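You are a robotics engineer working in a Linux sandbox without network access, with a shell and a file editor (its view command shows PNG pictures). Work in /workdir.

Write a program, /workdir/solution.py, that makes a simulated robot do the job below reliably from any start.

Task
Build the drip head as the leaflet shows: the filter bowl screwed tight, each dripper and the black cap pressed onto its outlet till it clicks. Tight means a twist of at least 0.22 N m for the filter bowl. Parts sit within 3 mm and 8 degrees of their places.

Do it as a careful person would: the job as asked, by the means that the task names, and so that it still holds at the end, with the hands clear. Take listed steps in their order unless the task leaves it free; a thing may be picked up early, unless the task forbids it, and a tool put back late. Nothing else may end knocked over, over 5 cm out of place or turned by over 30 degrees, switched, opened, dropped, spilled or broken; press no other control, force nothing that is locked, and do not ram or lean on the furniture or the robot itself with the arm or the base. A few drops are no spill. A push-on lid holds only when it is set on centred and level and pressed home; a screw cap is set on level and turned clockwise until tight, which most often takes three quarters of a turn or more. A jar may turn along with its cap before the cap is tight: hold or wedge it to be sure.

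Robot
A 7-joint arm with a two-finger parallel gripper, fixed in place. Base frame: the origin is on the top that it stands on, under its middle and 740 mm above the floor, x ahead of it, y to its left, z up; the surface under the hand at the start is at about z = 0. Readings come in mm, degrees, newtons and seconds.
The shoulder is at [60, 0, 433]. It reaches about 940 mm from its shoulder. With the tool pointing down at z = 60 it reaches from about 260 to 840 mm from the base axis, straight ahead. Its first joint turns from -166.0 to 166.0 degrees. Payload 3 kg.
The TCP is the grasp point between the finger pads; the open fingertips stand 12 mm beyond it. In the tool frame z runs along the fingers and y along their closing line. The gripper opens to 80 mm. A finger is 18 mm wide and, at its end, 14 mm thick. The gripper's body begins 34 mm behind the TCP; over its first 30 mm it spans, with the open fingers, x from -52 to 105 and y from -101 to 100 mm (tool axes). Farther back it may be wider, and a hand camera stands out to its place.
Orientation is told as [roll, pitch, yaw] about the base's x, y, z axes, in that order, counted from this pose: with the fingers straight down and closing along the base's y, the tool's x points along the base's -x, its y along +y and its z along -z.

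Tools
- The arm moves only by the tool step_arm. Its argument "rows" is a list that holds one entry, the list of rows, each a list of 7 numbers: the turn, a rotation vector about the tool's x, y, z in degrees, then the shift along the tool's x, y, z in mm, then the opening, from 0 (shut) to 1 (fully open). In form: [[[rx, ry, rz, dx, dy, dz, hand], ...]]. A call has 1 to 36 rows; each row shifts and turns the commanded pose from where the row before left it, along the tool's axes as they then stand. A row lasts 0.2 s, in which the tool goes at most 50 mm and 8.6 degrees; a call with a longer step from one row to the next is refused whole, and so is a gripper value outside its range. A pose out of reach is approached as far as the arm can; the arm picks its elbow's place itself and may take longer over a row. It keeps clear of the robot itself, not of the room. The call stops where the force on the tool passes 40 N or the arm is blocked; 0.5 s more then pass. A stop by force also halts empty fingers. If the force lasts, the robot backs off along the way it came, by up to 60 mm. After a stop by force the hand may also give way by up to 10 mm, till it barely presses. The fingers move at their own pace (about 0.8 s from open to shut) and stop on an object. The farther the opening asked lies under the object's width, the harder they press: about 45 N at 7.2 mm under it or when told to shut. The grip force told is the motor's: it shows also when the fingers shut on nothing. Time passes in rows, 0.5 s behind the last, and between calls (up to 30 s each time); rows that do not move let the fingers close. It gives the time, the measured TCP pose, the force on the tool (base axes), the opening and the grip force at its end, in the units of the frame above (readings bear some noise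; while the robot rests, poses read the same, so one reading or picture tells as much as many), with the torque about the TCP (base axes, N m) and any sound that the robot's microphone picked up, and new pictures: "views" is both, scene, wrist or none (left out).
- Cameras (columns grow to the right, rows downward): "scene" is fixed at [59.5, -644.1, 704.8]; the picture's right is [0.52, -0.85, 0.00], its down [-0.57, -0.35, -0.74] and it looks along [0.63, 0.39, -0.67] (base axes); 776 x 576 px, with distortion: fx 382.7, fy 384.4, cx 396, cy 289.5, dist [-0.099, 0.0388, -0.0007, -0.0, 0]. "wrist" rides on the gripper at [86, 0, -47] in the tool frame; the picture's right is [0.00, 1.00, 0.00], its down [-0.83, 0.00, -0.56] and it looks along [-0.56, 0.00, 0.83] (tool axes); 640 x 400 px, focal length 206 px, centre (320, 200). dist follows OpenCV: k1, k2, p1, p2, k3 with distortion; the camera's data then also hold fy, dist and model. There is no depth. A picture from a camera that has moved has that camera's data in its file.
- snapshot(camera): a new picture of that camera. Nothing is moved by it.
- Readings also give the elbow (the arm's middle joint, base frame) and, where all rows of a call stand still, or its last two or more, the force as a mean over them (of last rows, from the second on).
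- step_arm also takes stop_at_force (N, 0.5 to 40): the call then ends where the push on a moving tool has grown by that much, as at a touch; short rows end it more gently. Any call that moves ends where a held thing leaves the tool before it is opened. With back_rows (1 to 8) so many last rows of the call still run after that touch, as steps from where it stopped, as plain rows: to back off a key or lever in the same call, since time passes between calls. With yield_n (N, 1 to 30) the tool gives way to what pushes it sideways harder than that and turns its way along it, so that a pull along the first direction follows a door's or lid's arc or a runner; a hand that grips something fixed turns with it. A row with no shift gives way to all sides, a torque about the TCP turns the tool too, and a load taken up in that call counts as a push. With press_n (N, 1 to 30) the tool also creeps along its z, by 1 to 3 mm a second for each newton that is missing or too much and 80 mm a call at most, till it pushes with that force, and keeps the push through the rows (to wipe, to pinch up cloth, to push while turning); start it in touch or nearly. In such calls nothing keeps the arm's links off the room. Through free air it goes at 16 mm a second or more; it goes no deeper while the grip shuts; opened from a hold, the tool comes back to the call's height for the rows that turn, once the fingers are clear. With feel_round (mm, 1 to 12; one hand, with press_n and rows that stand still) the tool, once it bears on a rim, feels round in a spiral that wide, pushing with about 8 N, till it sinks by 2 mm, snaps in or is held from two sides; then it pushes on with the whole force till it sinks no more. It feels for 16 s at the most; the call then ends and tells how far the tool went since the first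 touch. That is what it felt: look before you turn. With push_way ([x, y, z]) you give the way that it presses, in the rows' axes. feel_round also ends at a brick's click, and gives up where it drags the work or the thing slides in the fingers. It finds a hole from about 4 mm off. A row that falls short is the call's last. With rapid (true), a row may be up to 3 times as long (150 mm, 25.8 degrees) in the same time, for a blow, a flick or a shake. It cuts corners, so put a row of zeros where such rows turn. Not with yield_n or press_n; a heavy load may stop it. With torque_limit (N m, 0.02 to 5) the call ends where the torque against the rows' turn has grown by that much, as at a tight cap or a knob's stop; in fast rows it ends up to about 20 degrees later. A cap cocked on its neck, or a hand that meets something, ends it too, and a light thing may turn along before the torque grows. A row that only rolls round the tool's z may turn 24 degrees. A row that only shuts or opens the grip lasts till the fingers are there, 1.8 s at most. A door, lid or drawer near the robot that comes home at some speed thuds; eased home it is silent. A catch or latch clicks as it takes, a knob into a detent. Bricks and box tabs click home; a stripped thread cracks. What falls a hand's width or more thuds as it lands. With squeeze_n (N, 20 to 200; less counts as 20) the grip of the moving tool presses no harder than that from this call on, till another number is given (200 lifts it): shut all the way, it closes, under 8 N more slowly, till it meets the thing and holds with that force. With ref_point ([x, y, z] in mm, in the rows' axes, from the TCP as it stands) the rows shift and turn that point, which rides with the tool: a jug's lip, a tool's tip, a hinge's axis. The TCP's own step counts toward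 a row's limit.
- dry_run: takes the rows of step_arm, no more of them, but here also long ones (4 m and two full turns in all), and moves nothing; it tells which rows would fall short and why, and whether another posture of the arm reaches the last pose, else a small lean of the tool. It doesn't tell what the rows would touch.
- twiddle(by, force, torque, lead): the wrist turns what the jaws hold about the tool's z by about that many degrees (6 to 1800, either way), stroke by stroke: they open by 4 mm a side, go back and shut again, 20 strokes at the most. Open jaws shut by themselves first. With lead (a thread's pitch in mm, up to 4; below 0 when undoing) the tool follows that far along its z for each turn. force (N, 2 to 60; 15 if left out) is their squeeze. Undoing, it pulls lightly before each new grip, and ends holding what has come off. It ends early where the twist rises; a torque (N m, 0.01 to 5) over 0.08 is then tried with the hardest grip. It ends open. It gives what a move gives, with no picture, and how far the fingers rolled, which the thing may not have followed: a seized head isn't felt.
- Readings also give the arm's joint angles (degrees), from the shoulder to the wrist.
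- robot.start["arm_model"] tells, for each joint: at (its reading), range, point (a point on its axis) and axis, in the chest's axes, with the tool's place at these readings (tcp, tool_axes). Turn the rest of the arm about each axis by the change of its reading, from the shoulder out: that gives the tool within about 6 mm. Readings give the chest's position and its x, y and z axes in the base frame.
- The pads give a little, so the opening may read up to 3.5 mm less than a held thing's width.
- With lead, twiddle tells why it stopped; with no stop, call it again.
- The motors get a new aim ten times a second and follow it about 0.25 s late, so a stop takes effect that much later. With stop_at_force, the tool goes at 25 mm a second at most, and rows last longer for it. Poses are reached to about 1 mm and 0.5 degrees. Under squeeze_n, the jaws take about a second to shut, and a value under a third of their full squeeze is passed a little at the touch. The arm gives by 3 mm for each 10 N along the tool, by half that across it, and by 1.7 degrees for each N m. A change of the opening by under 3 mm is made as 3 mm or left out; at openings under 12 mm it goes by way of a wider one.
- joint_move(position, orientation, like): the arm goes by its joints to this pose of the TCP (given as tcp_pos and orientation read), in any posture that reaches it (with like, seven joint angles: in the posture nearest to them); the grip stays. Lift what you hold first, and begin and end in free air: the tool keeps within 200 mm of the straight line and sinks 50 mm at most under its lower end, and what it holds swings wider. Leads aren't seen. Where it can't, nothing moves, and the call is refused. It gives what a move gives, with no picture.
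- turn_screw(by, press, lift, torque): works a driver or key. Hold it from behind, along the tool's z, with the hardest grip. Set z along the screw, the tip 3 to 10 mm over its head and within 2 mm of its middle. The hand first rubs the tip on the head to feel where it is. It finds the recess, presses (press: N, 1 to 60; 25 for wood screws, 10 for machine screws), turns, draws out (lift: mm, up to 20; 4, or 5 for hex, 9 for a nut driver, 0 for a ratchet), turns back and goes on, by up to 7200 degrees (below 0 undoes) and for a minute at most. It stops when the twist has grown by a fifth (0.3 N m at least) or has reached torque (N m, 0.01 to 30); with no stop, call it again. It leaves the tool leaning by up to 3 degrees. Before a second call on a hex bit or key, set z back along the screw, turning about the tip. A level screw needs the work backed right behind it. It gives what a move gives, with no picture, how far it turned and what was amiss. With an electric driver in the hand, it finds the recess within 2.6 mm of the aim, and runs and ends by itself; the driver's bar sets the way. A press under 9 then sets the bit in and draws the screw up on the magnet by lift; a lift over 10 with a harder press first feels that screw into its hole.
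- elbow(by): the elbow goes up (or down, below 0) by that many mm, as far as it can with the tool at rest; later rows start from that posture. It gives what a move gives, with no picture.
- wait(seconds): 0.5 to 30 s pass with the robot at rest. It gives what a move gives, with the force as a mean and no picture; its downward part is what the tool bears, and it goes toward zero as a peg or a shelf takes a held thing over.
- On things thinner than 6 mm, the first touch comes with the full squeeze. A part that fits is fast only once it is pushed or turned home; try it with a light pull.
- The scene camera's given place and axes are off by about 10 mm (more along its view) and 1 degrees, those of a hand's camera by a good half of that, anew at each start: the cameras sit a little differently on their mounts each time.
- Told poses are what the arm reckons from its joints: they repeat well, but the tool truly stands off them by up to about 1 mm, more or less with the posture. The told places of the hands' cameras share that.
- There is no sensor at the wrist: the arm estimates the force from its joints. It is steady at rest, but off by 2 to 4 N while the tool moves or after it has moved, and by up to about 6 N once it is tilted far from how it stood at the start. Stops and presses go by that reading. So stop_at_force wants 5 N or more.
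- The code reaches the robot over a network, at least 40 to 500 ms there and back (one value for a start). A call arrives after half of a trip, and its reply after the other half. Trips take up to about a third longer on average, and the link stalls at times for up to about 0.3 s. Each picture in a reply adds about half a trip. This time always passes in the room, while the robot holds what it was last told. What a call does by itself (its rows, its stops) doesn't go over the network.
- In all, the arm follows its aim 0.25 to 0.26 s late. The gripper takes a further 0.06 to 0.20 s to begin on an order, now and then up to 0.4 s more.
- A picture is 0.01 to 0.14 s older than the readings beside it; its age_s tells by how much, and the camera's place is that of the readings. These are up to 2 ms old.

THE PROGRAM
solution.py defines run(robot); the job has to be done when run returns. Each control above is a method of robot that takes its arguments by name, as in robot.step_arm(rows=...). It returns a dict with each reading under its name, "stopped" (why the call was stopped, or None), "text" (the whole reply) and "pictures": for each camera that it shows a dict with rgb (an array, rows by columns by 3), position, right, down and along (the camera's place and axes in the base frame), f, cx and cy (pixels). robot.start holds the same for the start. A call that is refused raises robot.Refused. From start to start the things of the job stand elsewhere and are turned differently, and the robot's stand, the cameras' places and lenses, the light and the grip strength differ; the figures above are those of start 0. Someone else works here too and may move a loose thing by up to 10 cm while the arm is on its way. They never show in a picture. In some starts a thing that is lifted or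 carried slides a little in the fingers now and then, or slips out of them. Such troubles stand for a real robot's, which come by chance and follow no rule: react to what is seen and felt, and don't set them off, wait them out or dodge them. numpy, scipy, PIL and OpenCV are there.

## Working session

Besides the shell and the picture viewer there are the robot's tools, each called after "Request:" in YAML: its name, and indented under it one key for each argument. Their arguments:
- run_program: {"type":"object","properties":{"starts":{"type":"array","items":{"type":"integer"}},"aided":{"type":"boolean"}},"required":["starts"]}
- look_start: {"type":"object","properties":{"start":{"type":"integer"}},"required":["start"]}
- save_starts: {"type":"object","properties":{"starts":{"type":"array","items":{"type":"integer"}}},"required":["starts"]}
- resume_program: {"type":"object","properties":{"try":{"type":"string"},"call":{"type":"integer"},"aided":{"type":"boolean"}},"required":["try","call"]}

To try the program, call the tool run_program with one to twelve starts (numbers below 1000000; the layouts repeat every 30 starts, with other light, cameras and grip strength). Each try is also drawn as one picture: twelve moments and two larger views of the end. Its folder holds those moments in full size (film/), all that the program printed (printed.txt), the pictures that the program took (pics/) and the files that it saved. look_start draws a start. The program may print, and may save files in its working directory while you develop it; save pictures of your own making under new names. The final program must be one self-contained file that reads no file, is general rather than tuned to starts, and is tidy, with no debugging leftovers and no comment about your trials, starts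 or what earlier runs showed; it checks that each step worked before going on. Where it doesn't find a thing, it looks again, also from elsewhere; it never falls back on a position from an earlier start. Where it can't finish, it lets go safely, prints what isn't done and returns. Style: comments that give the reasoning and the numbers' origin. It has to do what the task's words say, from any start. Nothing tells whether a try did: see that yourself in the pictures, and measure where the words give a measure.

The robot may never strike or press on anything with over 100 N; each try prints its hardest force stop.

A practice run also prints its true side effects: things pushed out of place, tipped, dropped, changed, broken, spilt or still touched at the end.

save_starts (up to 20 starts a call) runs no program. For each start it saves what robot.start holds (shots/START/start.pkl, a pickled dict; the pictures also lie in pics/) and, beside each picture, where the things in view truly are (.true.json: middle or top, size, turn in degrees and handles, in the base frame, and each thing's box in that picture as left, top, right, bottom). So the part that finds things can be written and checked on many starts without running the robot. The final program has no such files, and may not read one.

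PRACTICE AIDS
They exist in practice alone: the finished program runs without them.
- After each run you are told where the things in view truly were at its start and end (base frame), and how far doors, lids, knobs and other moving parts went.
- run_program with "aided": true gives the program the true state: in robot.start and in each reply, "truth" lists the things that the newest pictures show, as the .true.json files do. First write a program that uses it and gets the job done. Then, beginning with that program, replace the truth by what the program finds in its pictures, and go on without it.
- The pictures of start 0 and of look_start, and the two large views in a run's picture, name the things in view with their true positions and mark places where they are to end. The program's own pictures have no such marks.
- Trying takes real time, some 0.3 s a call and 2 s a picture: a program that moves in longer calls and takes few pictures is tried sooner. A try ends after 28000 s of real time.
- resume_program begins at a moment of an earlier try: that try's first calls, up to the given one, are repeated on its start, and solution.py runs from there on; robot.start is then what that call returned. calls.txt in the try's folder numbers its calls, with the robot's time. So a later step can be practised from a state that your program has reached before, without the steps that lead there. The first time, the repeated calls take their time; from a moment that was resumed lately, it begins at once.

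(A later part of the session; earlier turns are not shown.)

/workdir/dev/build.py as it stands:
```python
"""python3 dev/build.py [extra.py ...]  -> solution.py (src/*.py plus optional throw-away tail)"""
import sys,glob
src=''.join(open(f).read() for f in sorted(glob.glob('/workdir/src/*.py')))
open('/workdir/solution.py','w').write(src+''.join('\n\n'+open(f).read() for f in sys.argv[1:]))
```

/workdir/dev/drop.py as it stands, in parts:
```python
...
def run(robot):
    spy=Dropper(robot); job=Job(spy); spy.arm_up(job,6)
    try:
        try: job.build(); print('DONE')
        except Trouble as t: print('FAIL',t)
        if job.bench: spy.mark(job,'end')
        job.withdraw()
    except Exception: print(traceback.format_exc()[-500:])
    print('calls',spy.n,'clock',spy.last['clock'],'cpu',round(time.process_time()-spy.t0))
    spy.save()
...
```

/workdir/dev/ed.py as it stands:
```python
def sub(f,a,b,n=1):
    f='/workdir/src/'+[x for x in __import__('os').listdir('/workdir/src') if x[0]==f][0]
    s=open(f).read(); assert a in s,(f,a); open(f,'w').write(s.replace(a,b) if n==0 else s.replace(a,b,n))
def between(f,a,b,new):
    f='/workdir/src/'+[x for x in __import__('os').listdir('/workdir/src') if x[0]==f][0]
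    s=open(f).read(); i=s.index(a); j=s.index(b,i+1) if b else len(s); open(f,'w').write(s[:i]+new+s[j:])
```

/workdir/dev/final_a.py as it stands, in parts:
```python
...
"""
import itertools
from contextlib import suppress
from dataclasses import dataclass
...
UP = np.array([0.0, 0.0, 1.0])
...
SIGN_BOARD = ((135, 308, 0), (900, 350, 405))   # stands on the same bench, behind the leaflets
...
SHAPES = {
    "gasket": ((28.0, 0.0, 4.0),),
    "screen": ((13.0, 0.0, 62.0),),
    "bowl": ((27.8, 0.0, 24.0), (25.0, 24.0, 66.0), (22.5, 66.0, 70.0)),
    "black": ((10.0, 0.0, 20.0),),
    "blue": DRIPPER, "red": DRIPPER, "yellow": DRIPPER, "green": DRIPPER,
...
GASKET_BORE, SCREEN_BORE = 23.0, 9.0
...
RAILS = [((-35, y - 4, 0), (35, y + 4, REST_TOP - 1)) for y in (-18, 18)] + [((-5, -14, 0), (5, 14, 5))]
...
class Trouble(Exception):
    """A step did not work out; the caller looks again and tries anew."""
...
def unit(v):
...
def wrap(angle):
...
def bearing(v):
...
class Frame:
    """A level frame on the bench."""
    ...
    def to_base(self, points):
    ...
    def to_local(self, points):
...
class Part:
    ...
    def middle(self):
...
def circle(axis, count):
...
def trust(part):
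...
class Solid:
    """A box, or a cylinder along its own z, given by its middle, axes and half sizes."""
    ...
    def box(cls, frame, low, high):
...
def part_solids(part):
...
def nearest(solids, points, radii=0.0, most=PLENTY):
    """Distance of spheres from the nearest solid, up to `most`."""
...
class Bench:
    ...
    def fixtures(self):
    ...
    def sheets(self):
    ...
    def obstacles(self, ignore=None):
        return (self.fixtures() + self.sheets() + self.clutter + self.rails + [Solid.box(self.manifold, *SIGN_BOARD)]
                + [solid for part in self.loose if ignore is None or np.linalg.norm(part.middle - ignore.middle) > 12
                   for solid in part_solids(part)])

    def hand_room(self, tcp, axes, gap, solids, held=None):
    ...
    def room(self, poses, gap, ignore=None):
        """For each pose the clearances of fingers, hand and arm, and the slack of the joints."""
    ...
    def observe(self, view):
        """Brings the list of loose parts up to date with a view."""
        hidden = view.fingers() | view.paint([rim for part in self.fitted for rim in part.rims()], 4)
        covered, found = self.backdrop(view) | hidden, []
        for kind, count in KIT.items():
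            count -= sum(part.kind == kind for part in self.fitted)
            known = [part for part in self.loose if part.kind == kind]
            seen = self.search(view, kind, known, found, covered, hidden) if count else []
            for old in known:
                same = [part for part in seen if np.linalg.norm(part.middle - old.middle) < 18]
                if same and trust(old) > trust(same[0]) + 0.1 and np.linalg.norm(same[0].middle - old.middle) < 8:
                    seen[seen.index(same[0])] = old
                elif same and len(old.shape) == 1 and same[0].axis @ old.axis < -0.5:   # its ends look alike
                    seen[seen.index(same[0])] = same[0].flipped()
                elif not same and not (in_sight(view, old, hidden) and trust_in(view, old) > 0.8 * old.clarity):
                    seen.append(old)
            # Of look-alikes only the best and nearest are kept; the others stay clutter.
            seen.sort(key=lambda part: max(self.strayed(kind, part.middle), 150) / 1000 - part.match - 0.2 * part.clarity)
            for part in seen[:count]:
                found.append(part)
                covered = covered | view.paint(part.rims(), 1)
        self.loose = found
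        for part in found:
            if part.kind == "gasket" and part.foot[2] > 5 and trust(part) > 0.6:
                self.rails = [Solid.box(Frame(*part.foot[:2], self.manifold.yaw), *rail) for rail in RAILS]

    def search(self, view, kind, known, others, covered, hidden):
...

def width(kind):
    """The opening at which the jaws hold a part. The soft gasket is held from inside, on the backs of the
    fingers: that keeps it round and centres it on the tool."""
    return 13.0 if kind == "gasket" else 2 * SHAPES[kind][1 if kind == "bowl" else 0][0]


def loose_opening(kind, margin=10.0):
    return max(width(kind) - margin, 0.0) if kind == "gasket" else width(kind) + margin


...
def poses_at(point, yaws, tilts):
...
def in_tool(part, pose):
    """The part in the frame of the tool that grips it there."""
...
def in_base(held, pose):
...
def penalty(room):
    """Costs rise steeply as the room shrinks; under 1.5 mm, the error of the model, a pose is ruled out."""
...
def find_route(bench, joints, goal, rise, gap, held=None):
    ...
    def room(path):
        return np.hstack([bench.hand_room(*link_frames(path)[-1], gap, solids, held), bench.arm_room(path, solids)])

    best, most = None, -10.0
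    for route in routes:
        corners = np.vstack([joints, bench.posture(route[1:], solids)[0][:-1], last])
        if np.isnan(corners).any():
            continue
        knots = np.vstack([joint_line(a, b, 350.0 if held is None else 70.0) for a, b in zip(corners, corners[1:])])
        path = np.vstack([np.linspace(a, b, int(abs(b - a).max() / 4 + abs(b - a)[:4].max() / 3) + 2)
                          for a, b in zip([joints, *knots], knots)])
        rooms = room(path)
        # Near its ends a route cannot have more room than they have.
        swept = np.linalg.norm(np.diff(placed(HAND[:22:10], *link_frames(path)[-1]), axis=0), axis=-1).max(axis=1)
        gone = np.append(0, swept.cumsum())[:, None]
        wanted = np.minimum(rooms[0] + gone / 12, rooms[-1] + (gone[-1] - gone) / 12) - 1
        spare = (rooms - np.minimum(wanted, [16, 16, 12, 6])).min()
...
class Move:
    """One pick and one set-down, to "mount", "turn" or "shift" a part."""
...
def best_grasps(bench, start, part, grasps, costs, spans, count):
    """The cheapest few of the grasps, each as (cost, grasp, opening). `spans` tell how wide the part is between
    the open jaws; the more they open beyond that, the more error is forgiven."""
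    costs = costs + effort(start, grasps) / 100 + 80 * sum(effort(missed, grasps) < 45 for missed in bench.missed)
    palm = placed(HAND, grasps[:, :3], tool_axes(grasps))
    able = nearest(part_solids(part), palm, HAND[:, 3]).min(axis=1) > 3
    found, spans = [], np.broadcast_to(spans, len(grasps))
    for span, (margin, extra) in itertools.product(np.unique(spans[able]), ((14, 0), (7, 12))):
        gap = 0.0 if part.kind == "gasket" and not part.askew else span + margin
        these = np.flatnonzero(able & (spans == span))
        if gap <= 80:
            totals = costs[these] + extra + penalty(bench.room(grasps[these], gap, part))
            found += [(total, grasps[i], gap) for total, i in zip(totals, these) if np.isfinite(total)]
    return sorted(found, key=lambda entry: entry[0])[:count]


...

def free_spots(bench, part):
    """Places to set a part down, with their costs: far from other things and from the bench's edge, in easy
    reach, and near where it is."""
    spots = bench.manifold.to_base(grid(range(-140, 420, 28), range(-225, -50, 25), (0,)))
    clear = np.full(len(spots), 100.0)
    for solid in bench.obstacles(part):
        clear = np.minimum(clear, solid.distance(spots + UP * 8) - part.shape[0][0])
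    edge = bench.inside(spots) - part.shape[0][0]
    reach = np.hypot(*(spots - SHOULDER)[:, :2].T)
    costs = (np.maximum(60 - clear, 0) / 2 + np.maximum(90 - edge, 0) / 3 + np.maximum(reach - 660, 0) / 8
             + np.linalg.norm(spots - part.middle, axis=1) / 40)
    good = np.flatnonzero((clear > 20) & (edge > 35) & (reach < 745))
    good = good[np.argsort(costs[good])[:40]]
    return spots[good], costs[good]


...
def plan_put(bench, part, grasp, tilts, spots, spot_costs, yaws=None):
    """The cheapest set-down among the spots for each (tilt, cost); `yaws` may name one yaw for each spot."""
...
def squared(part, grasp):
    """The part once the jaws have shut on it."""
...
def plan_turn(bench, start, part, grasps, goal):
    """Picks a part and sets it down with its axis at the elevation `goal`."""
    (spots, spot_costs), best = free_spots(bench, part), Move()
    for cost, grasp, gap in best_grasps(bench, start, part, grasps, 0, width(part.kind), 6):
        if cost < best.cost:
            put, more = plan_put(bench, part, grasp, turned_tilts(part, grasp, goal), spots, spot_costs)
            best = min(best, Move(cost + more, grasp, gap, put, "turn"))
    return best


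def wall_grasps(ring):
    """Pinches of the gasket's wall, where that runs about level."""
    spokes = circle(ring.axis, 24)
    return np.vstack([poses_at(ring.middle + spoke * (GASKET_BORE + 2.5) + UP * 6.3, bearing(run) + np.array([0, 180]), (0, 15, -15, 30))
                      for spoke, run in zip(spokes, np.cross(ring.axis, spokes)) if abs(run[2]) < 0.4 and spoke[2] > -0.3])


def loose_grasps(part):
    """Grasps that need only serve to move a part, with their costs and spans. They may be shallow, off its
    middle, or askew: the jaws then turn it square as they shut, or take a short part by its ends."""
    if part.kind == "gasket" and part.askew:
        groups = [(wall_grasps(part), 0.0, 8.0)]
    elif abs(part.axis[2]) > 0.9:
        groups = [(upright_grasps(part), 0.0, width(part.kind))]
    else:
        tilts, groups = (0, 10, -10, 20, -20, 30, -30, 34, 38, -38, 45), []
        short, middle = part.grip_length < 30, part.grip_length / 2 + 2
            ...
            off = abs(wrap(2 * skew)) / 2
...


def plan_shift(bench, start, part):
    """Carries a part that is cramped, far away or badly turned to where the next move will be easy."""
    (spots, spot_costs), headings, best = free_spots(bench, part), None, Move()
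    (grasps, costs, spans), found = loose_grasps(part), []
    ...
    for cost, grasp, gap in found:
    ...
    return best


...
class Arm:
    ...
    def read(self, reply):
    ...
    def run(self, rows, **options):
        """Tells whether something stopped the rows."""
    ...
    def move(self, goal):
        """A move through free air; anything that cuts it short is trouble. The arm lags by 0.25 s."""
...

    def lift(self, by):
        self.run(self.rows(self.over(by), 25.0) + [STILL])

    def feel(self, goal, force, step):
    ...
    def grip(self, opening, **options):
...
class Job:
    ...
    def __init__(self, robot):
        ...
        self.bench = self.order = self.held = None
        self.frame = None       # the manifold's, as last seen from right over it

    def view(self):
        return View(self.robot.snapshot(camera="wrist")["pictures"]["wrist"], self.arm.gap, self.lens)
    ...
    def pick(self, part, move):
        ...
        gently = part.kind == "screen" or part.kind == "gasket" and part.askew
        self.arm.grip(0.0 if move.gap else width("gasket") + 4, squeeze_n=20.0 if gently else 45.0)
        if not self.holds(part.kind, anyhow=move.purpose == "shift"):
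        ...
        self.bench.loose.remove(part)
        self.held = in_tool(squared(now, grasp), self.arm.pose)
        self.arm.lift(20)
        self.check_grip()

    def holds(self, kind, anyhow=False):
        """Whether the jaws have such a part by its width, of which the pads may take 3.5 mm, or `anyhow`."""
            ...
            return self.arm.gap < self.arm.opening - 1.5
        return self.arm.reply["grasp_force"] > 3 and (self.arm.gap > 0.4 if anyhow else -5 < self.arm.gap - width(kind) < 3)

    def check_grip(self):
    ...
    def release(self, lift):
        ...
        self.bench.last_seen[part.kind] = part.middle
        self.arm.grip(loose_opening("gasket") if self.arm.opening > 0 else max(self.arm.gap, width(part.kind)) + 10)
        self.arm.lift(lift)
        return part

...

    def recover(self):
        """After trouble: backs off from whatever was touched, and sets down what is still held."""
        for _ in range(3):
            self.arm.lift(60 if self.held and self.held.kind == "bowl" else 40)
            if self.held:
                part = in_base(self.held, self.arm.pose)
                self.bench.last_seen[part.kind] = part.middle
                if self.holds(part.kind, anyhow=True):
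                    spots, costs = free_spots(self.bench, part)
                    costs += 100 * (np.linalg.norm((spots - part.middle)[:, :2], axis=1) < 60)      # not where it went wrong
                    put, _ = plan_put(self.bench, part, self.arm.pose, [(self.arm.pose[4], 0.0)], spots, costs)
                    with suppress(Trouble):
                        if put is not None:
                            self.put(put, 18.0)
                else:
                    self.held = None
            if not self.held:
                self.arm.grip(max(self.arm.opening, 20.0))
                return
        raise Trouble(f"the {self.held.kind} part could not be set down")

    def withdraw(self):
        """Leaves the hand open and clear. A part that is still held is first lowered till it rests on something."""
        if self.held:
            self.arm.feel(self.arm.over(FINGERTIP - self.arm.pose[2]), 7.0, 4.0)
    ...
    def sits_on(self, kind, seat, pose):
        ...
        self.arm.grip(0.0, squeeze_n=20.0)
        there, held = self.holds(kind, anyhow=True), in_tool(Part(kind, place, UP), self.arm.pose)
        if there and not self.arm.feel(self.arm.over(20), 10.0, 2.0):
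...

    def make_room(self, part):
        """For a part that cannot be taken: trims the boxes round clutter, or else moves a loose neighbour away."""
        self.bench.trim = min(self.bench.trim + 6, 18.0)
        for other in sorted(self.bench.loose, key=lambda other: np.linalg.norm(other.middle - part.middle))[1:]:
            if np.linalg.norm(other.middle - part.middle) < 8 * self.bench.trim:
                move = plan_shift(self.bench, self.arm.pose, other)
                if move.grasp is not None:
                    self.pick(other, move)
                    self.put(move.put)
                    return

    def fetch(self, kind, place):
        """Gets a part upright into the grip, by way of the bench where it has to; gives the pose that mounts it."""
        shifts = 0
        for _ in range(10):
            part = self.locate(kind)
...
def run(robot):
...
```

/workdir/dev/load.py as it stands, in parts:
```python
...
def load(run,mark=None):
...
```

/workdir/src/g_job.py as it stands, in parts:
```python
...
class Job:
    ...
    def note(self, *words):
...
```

```bash
cd /workdir && cp -r src dev/src_047 && cat > dev/e1.py <<'E'
exec(open('/workdir/dev/ed.py').read())
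sub('g','''        return self.arm.reply["grasp_force"] > 3 and (self.arm.gap > 0.4 if anyhow else -5 < self.arm.gap - width(kind) < 3)
''','''        least = 0.4 if anyhow else width(kind) - 5
        return self.arm.reply["grasp_force"] > 3 and least < self.arm.gap < (80 if anyhow else girth(kind) + 3)
''')
sub('g','there, held = self.holds(kind, anyhow=True), in_tool','there, held = self.holds(kind), in_tool')
sub('e','''def loose_opening(''','''def girth(kind):
    return 2 * SHAPES[kind][0][0]


def loose_opening(''')
sub('e','''    for cost, grasp, gap in best_grasps(bench, start, part, grasps, 0, width(part.kind), 6):''',
'''    for cost, grasp, gap in best_grasps(bench, start, part, grasps, 0, width(part.kind) if goal else girth(part.kind), 6):''')
sub('e','''            totals = costs[these] + extra + penalty(bench.room(grasps[these], gap, part))
''','''            room = np.min([bench.room(grasps[these], opening, part) for opening in {gap, gap or SPREAD}], axis=0)
            totals = costs[these] + extra + penalty(room)
''')
sub('e','''def width(kind):''','''SPREAD = 17.0       # the opening that is asked of the jaws inside the gasket


def width(kind):''')
sub('g','''0.0 if move.gap else width("gasket") + 4,''','0.0 if move.gap else SPREAD,')
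sub('e','350.0 if held is None else 70.0','350.0 if held is None else 45.0')
sub('d','''        return (self.fixtures() + self.sheets() + self.clutter + self.rails + [Solid.box(self.manifold, *SIGN_BOARD)]
                + [solid for part in self.loose if ignore is None or np.linalg.norm(part.middle - ignore.middle) > 12
                   for solid in part_solids(part)])
''','''        parts = [part for part in self.loose
                 if ignore is None or part.kind != ignore.kind or np.linalg.norm(part.middle - ignore.middle) > 12]
        return (self.fixtures() + self.sheets() + self.clutter + self.rails + [Solid.box(self.manifold, *SIGN_BOARD)]
                + [solid for part in parts for solid in part_solids(part)])
''')
sub('f','''    def lift(self, by):
        self.run(''','''    def lift(self, by):
        """Tells whether something stopped it."""
        return self.run(''')
E
python3 dev/e1.py; cat dev/t22.py | head -60; cat dev/t29.sh; ls dev/t*.py | tail -12; cat dev/dbg.py
```

```text
__name__='x'
exec(open('/workdir/dev/sim.py').read())
for s in range(30):
    try: b=layout(s)
    except Exception as e: print(s,'none'); continue
    o=[]
    for p in b.loose:
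        c=[q for q in b.seen if q.kind==p.kind]; d=min([np.linalg.norm(q.middle-p.middle) for q in c]+[999])
        q=min(c,key=lambda q:np.linalg.norm(q.middle-p.middle)) if c else None
        if d>4 or q.axis@p.axis<.9: o.append(f"{p.kind}@{b.manifold.to_local(p.middle)[:2].round()} d{d:.0f}"+(f" a{np.degrees(np.arccos(np.clip(q.axis@p.axis,-1,1))):.0f} t{trust(q):.2f}" if d<30 else ''))
    cl=[f"{b.manifold.to_local(c.middle)[:2].round()}{(2*c.half).round()}" for c in b.clutter if b.manifold.to_local(c.middle)[0]<390]
    print(s,*o,'| clutter',*cl)
export OMP_NUM_THREADS=1; python3 /workdir/dev/t29.py 0 & python3 /workdir/dev/t29.py 1; wait
python3 - <<'P'
import pickle,numpy as np
o=sum((pickle.load(open(f'/workdir/dev/fit{h}.pkl','rb')) for h in (0,1)),[])
for k in sorted({x[2:4] for x in o}):
    a=np.array([x[4:7] for x in o if x[2:4]==k]); print(k[0],bool(k[1]),len(a),'match',np.percentile(a[:,0],[0,3,10,50]).round(2),'pos',np.percentile(a[:,1],[50,97,100]).round(1),'ang',np.percentile(a[:,2],[0,50,97,100]).round())
P
dev/t32.py
dev/t33.py
dev/t34.py
dev/t35.py
dev/t4.py
dev/t5.py
dev/t6.py
dev/t7.py
dev/t8.py
dev/t9.py
dev/tab.py
dev/tr.py
import pickle, time, traceback
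NAMES={'filter screen':'screen','rubber gasket':'gasket','filter bowl':'bowl','blanking cap':'black','blue dripper':'blue','red dripper':'red','green dripper':'green','yellow dripper':'yellow'}
class Spy:
    """logs every call"""
    def __init__(s, robot):
        s.r=robot; s.start=robot.start; s.Refused=robot.Refused; s.n=0; s.marks={}; s.log=[]; s.f=open('log.txt','w'); s.last=robot.start; s.t0=time.process_time()
    def say(s,*a):
        print(*a,file=s.f,flush=True)
    def __getattr__(s,name):
        def call(**kw):
            s.n+=1
            o=getattr(s.r,name)(**kw)
            if name=='snapshot':
                s.log.append(dict(n=s.n,pic=o['pictures'][kw['camera']],cam=kw['camera'],truth=o.get('truth'),gap=s.last['finger_gap'],p=np.array(s.last['tcp_pos']),q=s.last['joint angles']))
                s.say(f'#{s.n} snap {len(s.log)-1}')
            elif name!='dry_run':
                s.last=o; k={a:b for a,b in kw.items() if a not in('rows','position','orientation','like')}
                extra=[l for l in o['text'].split('\n') if not l.startswith(('clock','tcp_pos','orientation','ft_','finger_gap','grasp_f','joint','elbow','chest','truth'))]
                s.say(f'#{s.n} {name}',len(kw['rows'][0]) if 'rows' in kw else '',k or '',f"t{o['clock']}",o['tcp_pos'],o['orientation'],'F',o['ft_force'],'T',o['ft_torque'],'gap',o['finger_gap'],o['grasp_force'],'q',[round(x) for x in o['joint angles']],' | '.join(extra)[:400])
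            return o
        return call
    def mark(s,job,name):
        s.marks[name]=(s.n,state(job)); s.say('MARK',name,'call',s.n)
    def save(s,**k):
        k['marks']=s.marks; pickle.dump(dict(marks={n:m for n,m in s.marks.items() if n=='step0'},truth=[(e['n'],e['truth']) for e in s.log[:14]]),open('first.pkl','wb'))
        pickle.dump(dict(log=s.log,**k),open('log.pkl','wb'))
def fmt(p):
    return f"{p.kind}({p.middle[0]:.1f},{p.middle[1]:.1f},{p.middle[2]:.1f}|{'up' if p.upright else 'down' if p.axis[2]<-.5 else round(bearing(p.axis))} m{p.match:.2f} c{p.clarity:.2f})"
def state(job):
    b=job.bench; fr=lambda f:(*f.origin[:2],f.yaw,f.origin[2]); pt=lambda p:(p.kind,p.foot,p.axis,p.match,p.clarity)
    return dict(mount=job.lens.mount,gains=job.lens.gains,manifold=fr(b.manifold),leaflets=[fr(l) for l in b.leaflets],loose=[pt(p) for p in b.loose],fitted=[pt(p) for p in b.fitted],outline=b.outline,cells=b.cells.astype('f4'),tally=np.int8(b.tally),order=job.order,pose=job.arm.pose,
        held=None if job.held is None else pt(job.held),rails=[(r.middle,r.axes,r.half) for r in b.rails],opening=job.arm.opening,reply={k:v for k,v in job.arm.reply.items() if k not in('pictures','truth','arm_model')})
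def restore(spy):
    import base64,zlib
    n,st=pickle.loads(zlib.decompress(base64.b64decode(STATE))); spy.n=n
    if 'tcp_pos' not in spy.start: spy.start=spy.last=st['reply']
    job=Job(spy)
    job.lens.mount=st['mount']; job.lens.gains=st['gains']
    b=job.bench=Bench(Frame(*st['manifold']),[Frame(*l) for l in st['leaflets']]); b.loose=[Part(*p) for p in st['loose']]; b.fitted=[Part(*p) for p in st['fitted']]
    b.outline=st['outline']; b.tally=np.int16(st.get('tally',np.zeros((2,len(b.LEVELS),*b.cells.shape[:2])))); b.cells=st['cells'].astype(float) if 'tally' in st else b.cells; b.carve([]); b.rails=[Solid(*r) for r in st['rails']]
    job.frame=b.manifold; job.order=st["order"]; job.held=st['held'] and Part(*st['held']); job.arm.opening=st['opening']
    return job
def ps(p): return '['+' '.join(f'{x:.1f}' for x in p)+']'

def bring(job,spy,kind,seat):
    shifts=0
    for i in range(5):
        part=job.locate(kind); mv=plan_move(job.bench,job.arm.pose,part,seat,shifts)
        spy.say('PLAN',fmt(part),ps(mv.grasp),mv.gap,ps(mv.put),round(mv.cost),mv.mounts)
        job.pick(part,mv)
        if mv.mounts: return mv
        shifts+=mv.put[4]==mv.grasp[4]
        job.put(mv.put)
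def tell(job,spy,word):
    o=spy.snapshot(camera='wrist'); print([(t['centre'],t['tilt'],t['yaw']) for t in o['truth'] if word in t['name']],ps(job.arm.pose),job.arm.force,job.arm.reply['ft_torque'])
```

```bash
cd /workdir && cat > dev/e1.py <<'E'
exec(open('/workdir/dev/ed.py').read())
between('e','def wall_grasps(ring):','def loose_grasps','''def ring_grasps(ring, out, slope):
    """Grasps `out` from the gasket's middle, with the jaws closing along a spoke that rises by less than `slope`."""
    spokes = circle(ring.axis, 36)
    return np.vstack([poses_at(ring.middle + spoke * out + UP * 6.3, bearing(run) + np.array([0, 180]), (0, 15, -15, 30))
                      for spoke, run in zip(spokes, np.cross(UP, spokes)) if -0.3 < spoke[2] < slope])


''')
sub('e','''        groups = [(wall_grasps(part), 0.0, 8.0)]
''','''        groups = [(ring_grasps(part, GASKET_BORE + 2.5, 1.0), 0.0, 8.0), (ring_grasps(part, 0.0, 0.3), 20.0, girth("gasket"))]
''')
E
python3 dev/e1.py; cat > dev/t36.py <<'E'
exec(open('/workdir/dev/load.py').read())
import time
for s in (42,43,44,48,52,53,58):
    D,st,b,lens=load(f'047_start{s}','step0')
    for i,e in enumerate(D['log'][17:23],17):
        for t in e['truth'] or []:
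            if 'gasket' in t['name'] and 'rest' not in t['name']: print(s,i,t['name'],b.manifold.to_local(np.array(t['centre'])).round(),{k:v for k,v in t.items() if k not in('name','box','centre','size')})
E
python3 dev/t36.py
```

```text
42 17 rubber gasket [-29. -52.  18.] {'yaw': 92.0, 'tilt': 38, 'foot_top_z': [-2.0, 39.0]}
42 18 rubber gasket [-29. -52.  18.] {'yaw': 92.0, 'tilt': 38, 'foot_top_z': [-2.0, 39.0]}
42 19 rubber gasket [-29. -52.  18.] {'yaw': 92.0, 'tilt': 38, 'foot_top_z': [-2.0, 39.0]}
42 20 rubber gasket [-29. -52.  18.] {'yaw': 92.0, 'tilt': 38, 'foot_top_z': [-2.0, 39.0]}
42 21 rubber gasket [-29. -52.  18.] {'yaw': 92.0, 'tilt': 38, 'foot_top_z': [-2.0, 39.0]}
42 22 rubber gasket [-35. -52.   6.] {'yaw': 95.0, 'tilt': 8, 'foot_top_z': [-1.0, 12.0]}
43 17 rubber gasket [-40. -44.   6.] {'yaw': 128.0, 'tilt': 10, 'foot_top_z': [-1.0, 14.0]}
43 18 rubber gasket [-40. -44.   6.] {'yaw': 128.0, 'tilt': 10, 'foot_top_z': [-1.0, 14.0]}
43 19 rubber gasket [-122.    3.    2.] {'yaw': -80.0, 'tilt': 0, 'foot_top_z': [0.0, 4.0]}
43 20 rubber gasket [-122.    3.    2.] {'yaw': -80.0, 'tilt': 0, 'foot_top_z': [0.0, 4.0]}
43 21 rubber gasket [-0. -0. 63.] {'yaw': -79.0, 'tilt': 0, 'foot_top_z': [60.0, 65.0]}
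43 22 rubber gasket [-0. -0. 55.] {'yaw': -79.0, 'tilt': 0, 'foot_top_z': [52.0, 57.0]}
44 17 rubber gasket [-16. -39.  22.] {'yaw': 81.0, 'tilt': 50, 'foot_top_z': [-6.0, 51.0]}
44 18 rubber gasket [-16. -39.  22.] {'yaw': 81.0, 'tilt': 50, 'foot_top_z': [-6.0, 51.0]}
44 19 rubber gasket [-16. -39.  22.] {'yaw': 81.0, 'tilt': 50, 'foot_top_z': [-6.0, 51.0]}
44 20 rubber gasket [-16. -39.  22.] {'yaw': 81.0, 'tilt': 50, 'foot_top_z': [-6.0, 51.0]}
44 21 rubber gasket [-16. -39.  22.] {'yaw': 81.0, 'tilt': 50, 'foot_top_z': [-6.0, 51.0]}
44 22 rubber gasket [-20. -40.  22.] {'yaw': 82.0, 'tilt': 48, 'foot_top_z': [-7.0, 50.0]}
48 17 rubber gasket [-151. -192.   12.] {'yaw': 89.0, 'tilt': 0, 'foot_top_z': [10.0, 14.0]}
48 18 rubber gasket [-59. -59.   5.] {'yaw': 73.0, 'tilt': 7, 'foot_top_z': [-1.0, 11.0]}
48 19 rubber gasket [-59. -59.   5.] {'yaw': 73.0, 'tilt': 7, 'foot_top_z': [-1.0, 11.0]}
48 20 rubber gasket [-23. -38.  22.] {'yaw': 52.0, 'tilt': 49, 'foot_top_z': [-5.0, 48.0]}
48 21 rubber gasket [-23. -38.  22.] {'yaw': 52.0, 'tilt': 49, 'foot_top_z': [-5.0, 48.0]}
48 22 rubber gasket [-23. -38.  22.] {'yaw': 52.0, 'tilt': 49, 'foot_top_z': [-5.0, 48.0]}
52 17 rubber gasket [-44. -39.   7.] {'yaw': 122.0, 'tilt': 10, 'foot_top_z': [-2.0, 16.0]}
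52 18 rubber gasket [-44. -39.   7.] {'yaw': 122.0, 'tilt': 10, 'foot_top_z': [-2.0, 16.0]}
52 19 rubber gasket [-44. -39.   7.] {'yaw': 122.0, 'tilt': 10, 'foot_top_z': [-2.0, 16.0]}
52 20 rubber gasket [-43. -40.   7.] {'yaw': 123.0, 'tilt': 11, 'foot_top_z': [-2.0, 16.0]}
52 21 rubber gasket [-43. -40.   7.] {'yaw': 123.0, 'tilt': 11, 'foot_top_z': [-2.0, 16.0]}
52 22 rubber gasket [-43. -40.   7.] {'yaw': 123.0, 'tilt': 11, 'foot_top_z': [-2.0, 16.0]}
53 17 rubber gasket [-16. -92.  13.] {'yaw': 110.0, 'tilt': 156, 'foot_top_z': [-5.0, 30.0]}
53 18 rubber gasket [-16. -92.  13.] {'yaw': 110.0, 'tilt': 156, 'foot_top_z': [-5.0, 30.0]}
53 19 rubber gasket [-16. -92.  13.] {'yaw': 110.0, 'tilt': 156, 'foot_top_z': [-5.0, 30.0]}
53 20 rubber gasket [-16. -92.  13.] {'yaw': 110.0, 'tilt': 156, 'foot_top_z': [-5.0, 30.0]}
53 21 rubber gasket [-16. -92.  13.] {'yaw': 110.0, 'tilt': 156, 'foot_top_z': [-5.0, 30.0]}
53 22 rubber gasket [-16. -92.  13.] {'yaw': 110.0, 'tilt': 156, 'foot_top_z': [-5.0, 30.0]}
58 17 rubber gasket [-18. -73.   2.] {'yaw': 68.0, 'tilt': 180, 'foot_top_z': [0.0, 4.0]}
58 18 rubber gasket [-18. -73.   2.] {'yaw': 68.0, 'tilt': 180, 'foot_top_z': [0.0, 4.0]}
58 19 rubber gasket [-18. -73.   2.] {'yaw': 68.0, 'tilt': 180, 'foot_top_z': [0.0, 4.0]}
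58 20 rubber gasket [-18. -73.   2.] {'yaw': 68.0, 'tilt': 180, 'foot_top_z': [0.0, 4.0]}
58 21 rubber gasket [-18. -73.   2.] {'yaw': 68.0, 'tilt': 180, 'foot_top_z': [0.0, 4.0]}
58 22 rubber gasket [-18. -73.   2.] {'yaw': 68.0, 'tilt': 180, 'foot_top_z': [0.0, 4.0]}
```

```bash
cd /workdir && cat > dev/t36.py <<'E'
exec(open('/workdir/dev/load.py').read())
import time
C=[(42,(616.1,-1.3,19.3),(-0.09,0.64,-0.76)),(44,(622.6,30,23.1),(.74,-.32,.59)),(44,(623.6,25.9,22.1),(-.7,.35,-.62)),(48,(577.8,52.2,22),(.68,-.4,.61)),(43,(-40,-44,6),(0,-.17,1)),(52,(-44,-39,7),(0,-.17,1)),(58,(-18,-73,2),(0,0,1)),(58,(-6,-8,48),(-.2,-.25,1)),(58,(40,-30,22),(0,-.75,.65))]
for s,m,a in C:
    D,st,b,lens=load(f'047_start{s}','step0'); m=np.array(m,float); a=unit(np.array(a,float))
    if m[0]<200: m=b.manifold.to_base(m); a=b.manifold.axes@a
    p=Part('gasket',m-2*a,a,askew=True); b.loose=[q for q in b.loose if q.kind!='gasket']+[p]
    t=time.time(); mv=plan_shift(b,st['pose'],p)
    print(s,b.manifold.to_local(m).round(),None if mv.grasp is None else (b.manifold.to_local(mv.grasp[:3]).round(),round(wrap(mv.grasp[3]-b.manifold.yaw)),mv.grasp[4],mv.gap,round(mv.cost),b.room(mv.grasp,mv.gap,p).round(1)),round(time.time()-t,1))
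E
OMP_NUM_THREADS=1 python3 dev/t36.py
```

```text
42 [-30. -53.  19.] (array([-14., -70.,  35.]), 41, np.float64(0.0), np.float64(22.0), 43, array([[ 5.8,  8.5, 30. , 30. ]])) 0.4
44 [-16. -39.  23.] (array([  8., -46.,  35.]), 74, np.float64(15.0), np.float64(22.0), 45, array([[ 3. , 13.5, 30. , 30. ]])) 0.4
44 [-20. -40.  22.] (array([  4., -45.,  37.]), 78, np.float64(0.0), np.float64(22.0), 36, array([[ 3.2, 22.5, 30. , 30. ]])) 0.3
48 [-22. -38.  22.] (array([  1., -47.,  34.]), 69, np.float64(0.0), np.float64(22.0), 30, array([[ 4.2, 19.8, 30. , 30. ]])) 0.3
43 [-40. -44.   6.] (array([-27., -66.,  15.]), 31, np.float64(0.0), np.float64(22.0), 77, array([[ 4.6,  7.6, 30. , 30. ]])) 0.3
52 [-44. -39.   7.] (array([-44., -39.,  16.]), 62, np.float64(0.0), np.float64(70.0), 90, array([[ 5.6,  7.1, 30. , 30. ]])) 0.4
58 [-18. -73.   2.] (array([-18., -73.,  14.]), -68, np.float64(0.0), np.float64(70.0), 77, array([[11.6, 11.2, 30. , 30. ]])) 0.2
58 [-6. -8. 48.] (array([-6., -8., 54.]), -129, np.float64(0.0), np.float64(70.0), 50, array([[ 6.9, 21.4, 30. , 30. ]])) 0.5
58 [ 40. -30.  22.] (array([ 65., -30.,  28.]), -90, np.float64(0.0), np.float64(22.0), 35, array([[ 5.7, 14. , 30. , 30. ]])) 0.4
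```

```bash
cd /workdir && for r in 030_start8 032_start4 032_start7; do python3 dev/lg.py $r | grep -m1 -A8 "squeeze_n" | cut -c1-170; done; ls runs | cut -c1-3 | uniq | tr '\n' ' '; grep -l gasket runs/0[01]*/printed.txt runs/02*/printed.txt 2>/dev/null | head -20
```

```text
#45 1 {squeeze_n: 20.0} [726.0 -69.4 22.4] [0.0 0.0 155.7] F [-0.9 0.7 0.9] gap 8.1 0.1 stopped in row 1: the force on the tool passed its limit at 40 N (the readings are
#46 2  [726.2 -69.0 42.0] [0.0 0.1 155.7] F [2.1 -0.2 0.1] gap 0.2 0.1 
TROUBLE the gasket part slipped out
#47 3  [725.9 -69.6 82.2] [0.0 0.1 155.7] F [0.9 1.3 0.7] gap 0.2 0.1 
#48 1  [725.9 -69.5 82.0] [0.0 0.1 155.7] F [0.9 1.4 0.6] gap 20.2 0.1 
#49 9  [668.2 -22.8 172.7] [-0.1 15.1 161.0] F [0.0 0.7 -0.3] gap 20.2 0.0 
#50 snap 15
PLAN gasket(735.6,-47.1,12.0|up m0.86 c0.99) [725.3 -70.4 21.0 156.0 0.0] 14.0 [686.2 -34.5 13.5 154.0 0.0] 12 False
#51 1  [668.3 -22.9 172.6] [0.0 15.0 160.9] F [-0.3 0.8 -0.6] gap 14.3 0.1 
#47 1 {squeeze_n: 20.0} [714.4 -95.5 24.0] [-0.1 0.1 -54.8] F [-0.5 0.6 -1.1] gap 6.2 36.9 
#48 2  [714.0 -95.6 44.6] [0.3 0.0 -54.8] F [0.4 0.3 -1.2] gap 6.2 37.0
#49 16  [532.5 60.6 95.1] [-0.1 -0.1 -54.4] F [-0.4 -0.6 -0.3] gap 0.0 2.6 stopped in row 13: the held thing left the tool 
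TROUBLE the move ended early: stopped in row 13: the held thing left the tool 
#50 3  [532.5 60.9 135.0] [-0.1 0.0 -54.4] F [-0.6 -0.1 -1.3] gap 0.0 2.5
#51 1  [532.6 60.8 134.8] [-0.1 0.0 -54.4] F [-0.8 0.0 -1.4] gap 20.0 0.0 
#52 13  [566.9 0.0 173.4] [0.4 14.9 -39.0] F [0.1 1.1 -1.9] gap 20.0 0.1 
#53 snap 13
PLAN gasket(579.5,33.9,2.0|up m0.83 c0.92) [581.1 8.4 14.3 3.7 4.0] 14.0 [513.9 20.3 67.2 5.8 4.0] 8 True
#43 1 {squeeze_n: 20.0} [739.6 -226.9 24.3] [-0.2 0.0 -6.1] F [0.2 -0.7 0.0] gap 6.2 31.4 
#44 2  [739.6 -226.7 44.1] [0.3 0.0 -6.1] F [0.9 1.4 -0.1] gap 6.2 31.1
#45 15  [678.2 -166.5 95.7] [-0.3 -0.3 -5.6] F [0.9 0.7 0.2] gap 0.0 2.0 stopped in row 6: the held thing left the tool 
TROUBLE the move ended early: stopped in row 6: the held thing left the tool 
#46 3  [678.6 -166.9 135.6] [-0.2 -0.1 -5.6] F [0.4 1.6 0.3] gap 0.0 2.1
#47 1  [678.6 -166.9 135.5] [-0.2 -0.1 -5.6] F [0.3 1.6 0.3] gap 19.9 0.1 
#48 8  [751.5 -138.6 173.1] [0.3 14.7 2.2] F [-1.3 1.0 0.1] gap 19.9 0.0 
#49 snap 13
PLAN gasket(716.9,-178.1,2.0|up m0.75 c0.91) [691.5 -180.2 14.3 -85.2 0.0] 14.0 [544.6 -39.8 67.1 -78.9 0.0] 15 True
002 004 005 006 007 008 009 010 011 012 013 014 015 016 017 018 019 020 021 022 023 024 025 026 027 028 029 030 031 032 033 034 035 036 037 038 039 040 041 042 043 044 045 046 047 runs/010_start6/printed.txt
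```

```bash
cd /workdir && cat > dev/e1.py <<'E'
exec(open('/workdir/dev/ed.py').read())
sub('a','import itertools\n','import copy\nimport itertools\n')
between('g','    def make_room','    def fetch','''    def make_room(self, part):
        """For a part that cannot be taken: trims the boxes round clutter, and moves a loose neighbour if that helps."""
        self.bench.trim = min(self.bench.trim + 6, 18.0)
        emptier = copy.copy(self.bench)
        for other in sorted(self.bench.loose, key=lambda other: np.linalg.norm(other.middle - part.middle))[1:5]:
            move = plan_shift(self.bench, self.arm.pose, other, (part.middle, 130.0))
            if move.grasp is not None:
                emptier.loose = [rest for rest in emptier.loose if rest is not other]
                if plan_shift(emptier, self.arm.pose, part).grasp is not None:
                    self.note("PLAN", fmt(other), ps(move.grasp), move.gap, ps(move.put), round(move.cost), "clear")
                    self.pick(other, move)
                    self.put(move.put)
                    return

''')
sub('e','''def free_spots(bench, part):
    """Places to set a part down, with their costs: far from other things and from the bench's edge, in easy
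    reach, and near where it is."""''','''def free_spots(bench, part, shunned=None):
    """Places to set a part down, with their costs: far from other things and from the bench's edge, in easy
    reach, near where it is, and outside a `shunned` circle (middle, radius)."""''')
sub('e','''    good = np.flatnonzero((clear > 20)''','''    if shunned:
        costs += 100 * (np.hypot(*(spots - shunned[0])[:, :2].T) < shunned[1])
    good = np.flatnonzero((clear > 20)''')
sub('e','def plan_shift(bench, start, part):','def plan_shift(bench, start, part, shunned=None):')
sub('e','(spots, spot_costs), headings, best = free_spots(bench, part), None, Move()','(spots, spot_costs), headings, best = free_spots(bench, part, shunned), None, Move()')
between('g','    def recover','    def withdraw','''    def recover(self):
        """After trouble: backs off from whatever was touched, and sets down what is still held, though not
        where it went wrong. What does not come along is let go."""
        for _ in range(3):
            stuck = self.arm.lift(60 if self.held and self.held.kind == "bowl" else 40)
            if self.held:
                part = in_base(self.held, self.arm.pose)
                self.bench.last_seen[part.kind] = part.middle
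                if not self.holds(part.kind, anyhow=True):
                    self.held = None
                elif stuck:
                    self.release(45)
                else:
                    spots, costs = free_spots(self.bench, part, (part.middle, 60.0))
                    put, _ = plan_put(self.bench, part, self.arm.pose, [(self.arm.pose[4], 0.0)], spots, costs)
                    with suppress(Trouble):
                        if put is not None:
                            self.put(put, 18.0)
            if not self.held:
                self.arm.grip(max(self.arm.opening, 20.0))
                return
        raise Trouble(f"the {self.held.kind} part could not be set down")

''')
sub('g','''        self.arm.grip(loose_opening("gasket") if self.arm.opening > 0 else max(self.arm.gap, width(part.kind)) + 10)
''','''        self.arm.grip(loose_opening("gasket") if self.arm.opening > 0 else max(self.arm.gap + 10, self.open_gap - 4))
''')
sub('g','''        self.held = in_tool(squared(now, grasp), self.arm.pose)
''','''        self.held, self.open_gap = in_tool(squared(now, grasp), self.arm.pose), move.gap
''')
sub('g','''        self.frame = None       # the manifold's, as last seen from right over it
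''','''        self.frame = None       # the manifold's, as last seen from right over it
        self.open_gap = 0.0     # the opening with which the jaws came down round the held part
''')
sub('d','''        for part in found:
            if part.kind == "gasket" and part.foot[2] > 5 and trust(part) > 0.6:
                self.rails = [Solid.box(Frame(*part.foot[:2], self.manifold.yaw), *rail) for rail in RAILS]
''','''        for ring in (part for part in found if part.kind == "gasket"):
            solids = self.fixtures() + [solid for part in found if part is not ring for solid in part_solids(part)]
            if nearest(solids, np.array([[*ring.middle[:2], 6.0]]))[0] < GASKET_BORE + 4:
                ring.match = min(ring.match, 0.6)       # it cannot lie flat there
            elif ring.foot[2] > 5 and trust(ring) > 0.6:
                self.rails = [Solid.box(Frame(*ring.foot[:2], self.manifold.yaw), *rail) for rail in RAILS]
''')
E
python3 dev/e1.py; cat dev/simall.sh; time bash dev/simall.sh > /tmp/simall.txt; grep -c FAIL /tmp/simall.txt; tail -5 /tmp/simall.txt | cut -c1-200; grep -n "make_room\|clear" dev/sim.py | head
```

```text
export OMP_NUM_THREADS=1; (python3 dev/sim.py 0 1 2 3 4 5 6 7 8 9 10 11 13 14 15 > /tmp/s1 2>&1 &  python3 dev/sim.py $(seq 16 29) > /tmp/s2 2>&1; wait); cat /tmp/s1 /tmp/s2 | grep -v '^[0-9]*  [0-9]*s$'
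0
25 blue: S94/0^122 T15/-34>50^43 M18/-20^157 | red: S69/38^87 T15/-34>50^43 M7/0^122 | yellow: S69/0^39 T13/50>-34^43 M9/0^97 | red: S115/-10^40 T21/50>-34^43 M6/0^97 12s
26 blue: S71/-20^41 T17/-34>50^43 M15/20^97 | green: S227/30^62 T17/50>-34^63 M6/0^97 9s
27 bowl: S65/0^52 T29/40>-46^82 M5/0^186 | blue: S85/20^341 T29/45>-34^44 M17/20^97 | red: S61/20^41 T23/50>-34^43 M7/0^97 10s
28 yellow: S89/20^42 T18/50>-34^44 M5/0^97 9s
29 blue: S63/-10^40 T24/50>-34^88 M20/-20^97 | red: S71/30^42 T22/-34>50^43 M7/0^97 | green: S95/-10^60 T15/50>-34^43 M10/0^97 10s
real	2m17.575s
user	4m15.556s
sys	0m1.347s
```

```bash
cd /workdir && sed -i 's/spy.arm_up(job,6)/spy.arm_up(job,4)/; s/^DROP=.*/DROP=dict(gasket=.45,screen=.3,bowl=.05); PSEAT,PNEAR,PFAR=.04,.25,.003/' dev/drop.py && python3 dev/build.py dev/dbg.py dev/drop.py && tail -2 solution.py
```

```text
    spy.save()
DROP=dict(gasket=.45,screen=.3,bowl=.05); PSEAT,PNEAR,PFAR=.04,.25,.003
```

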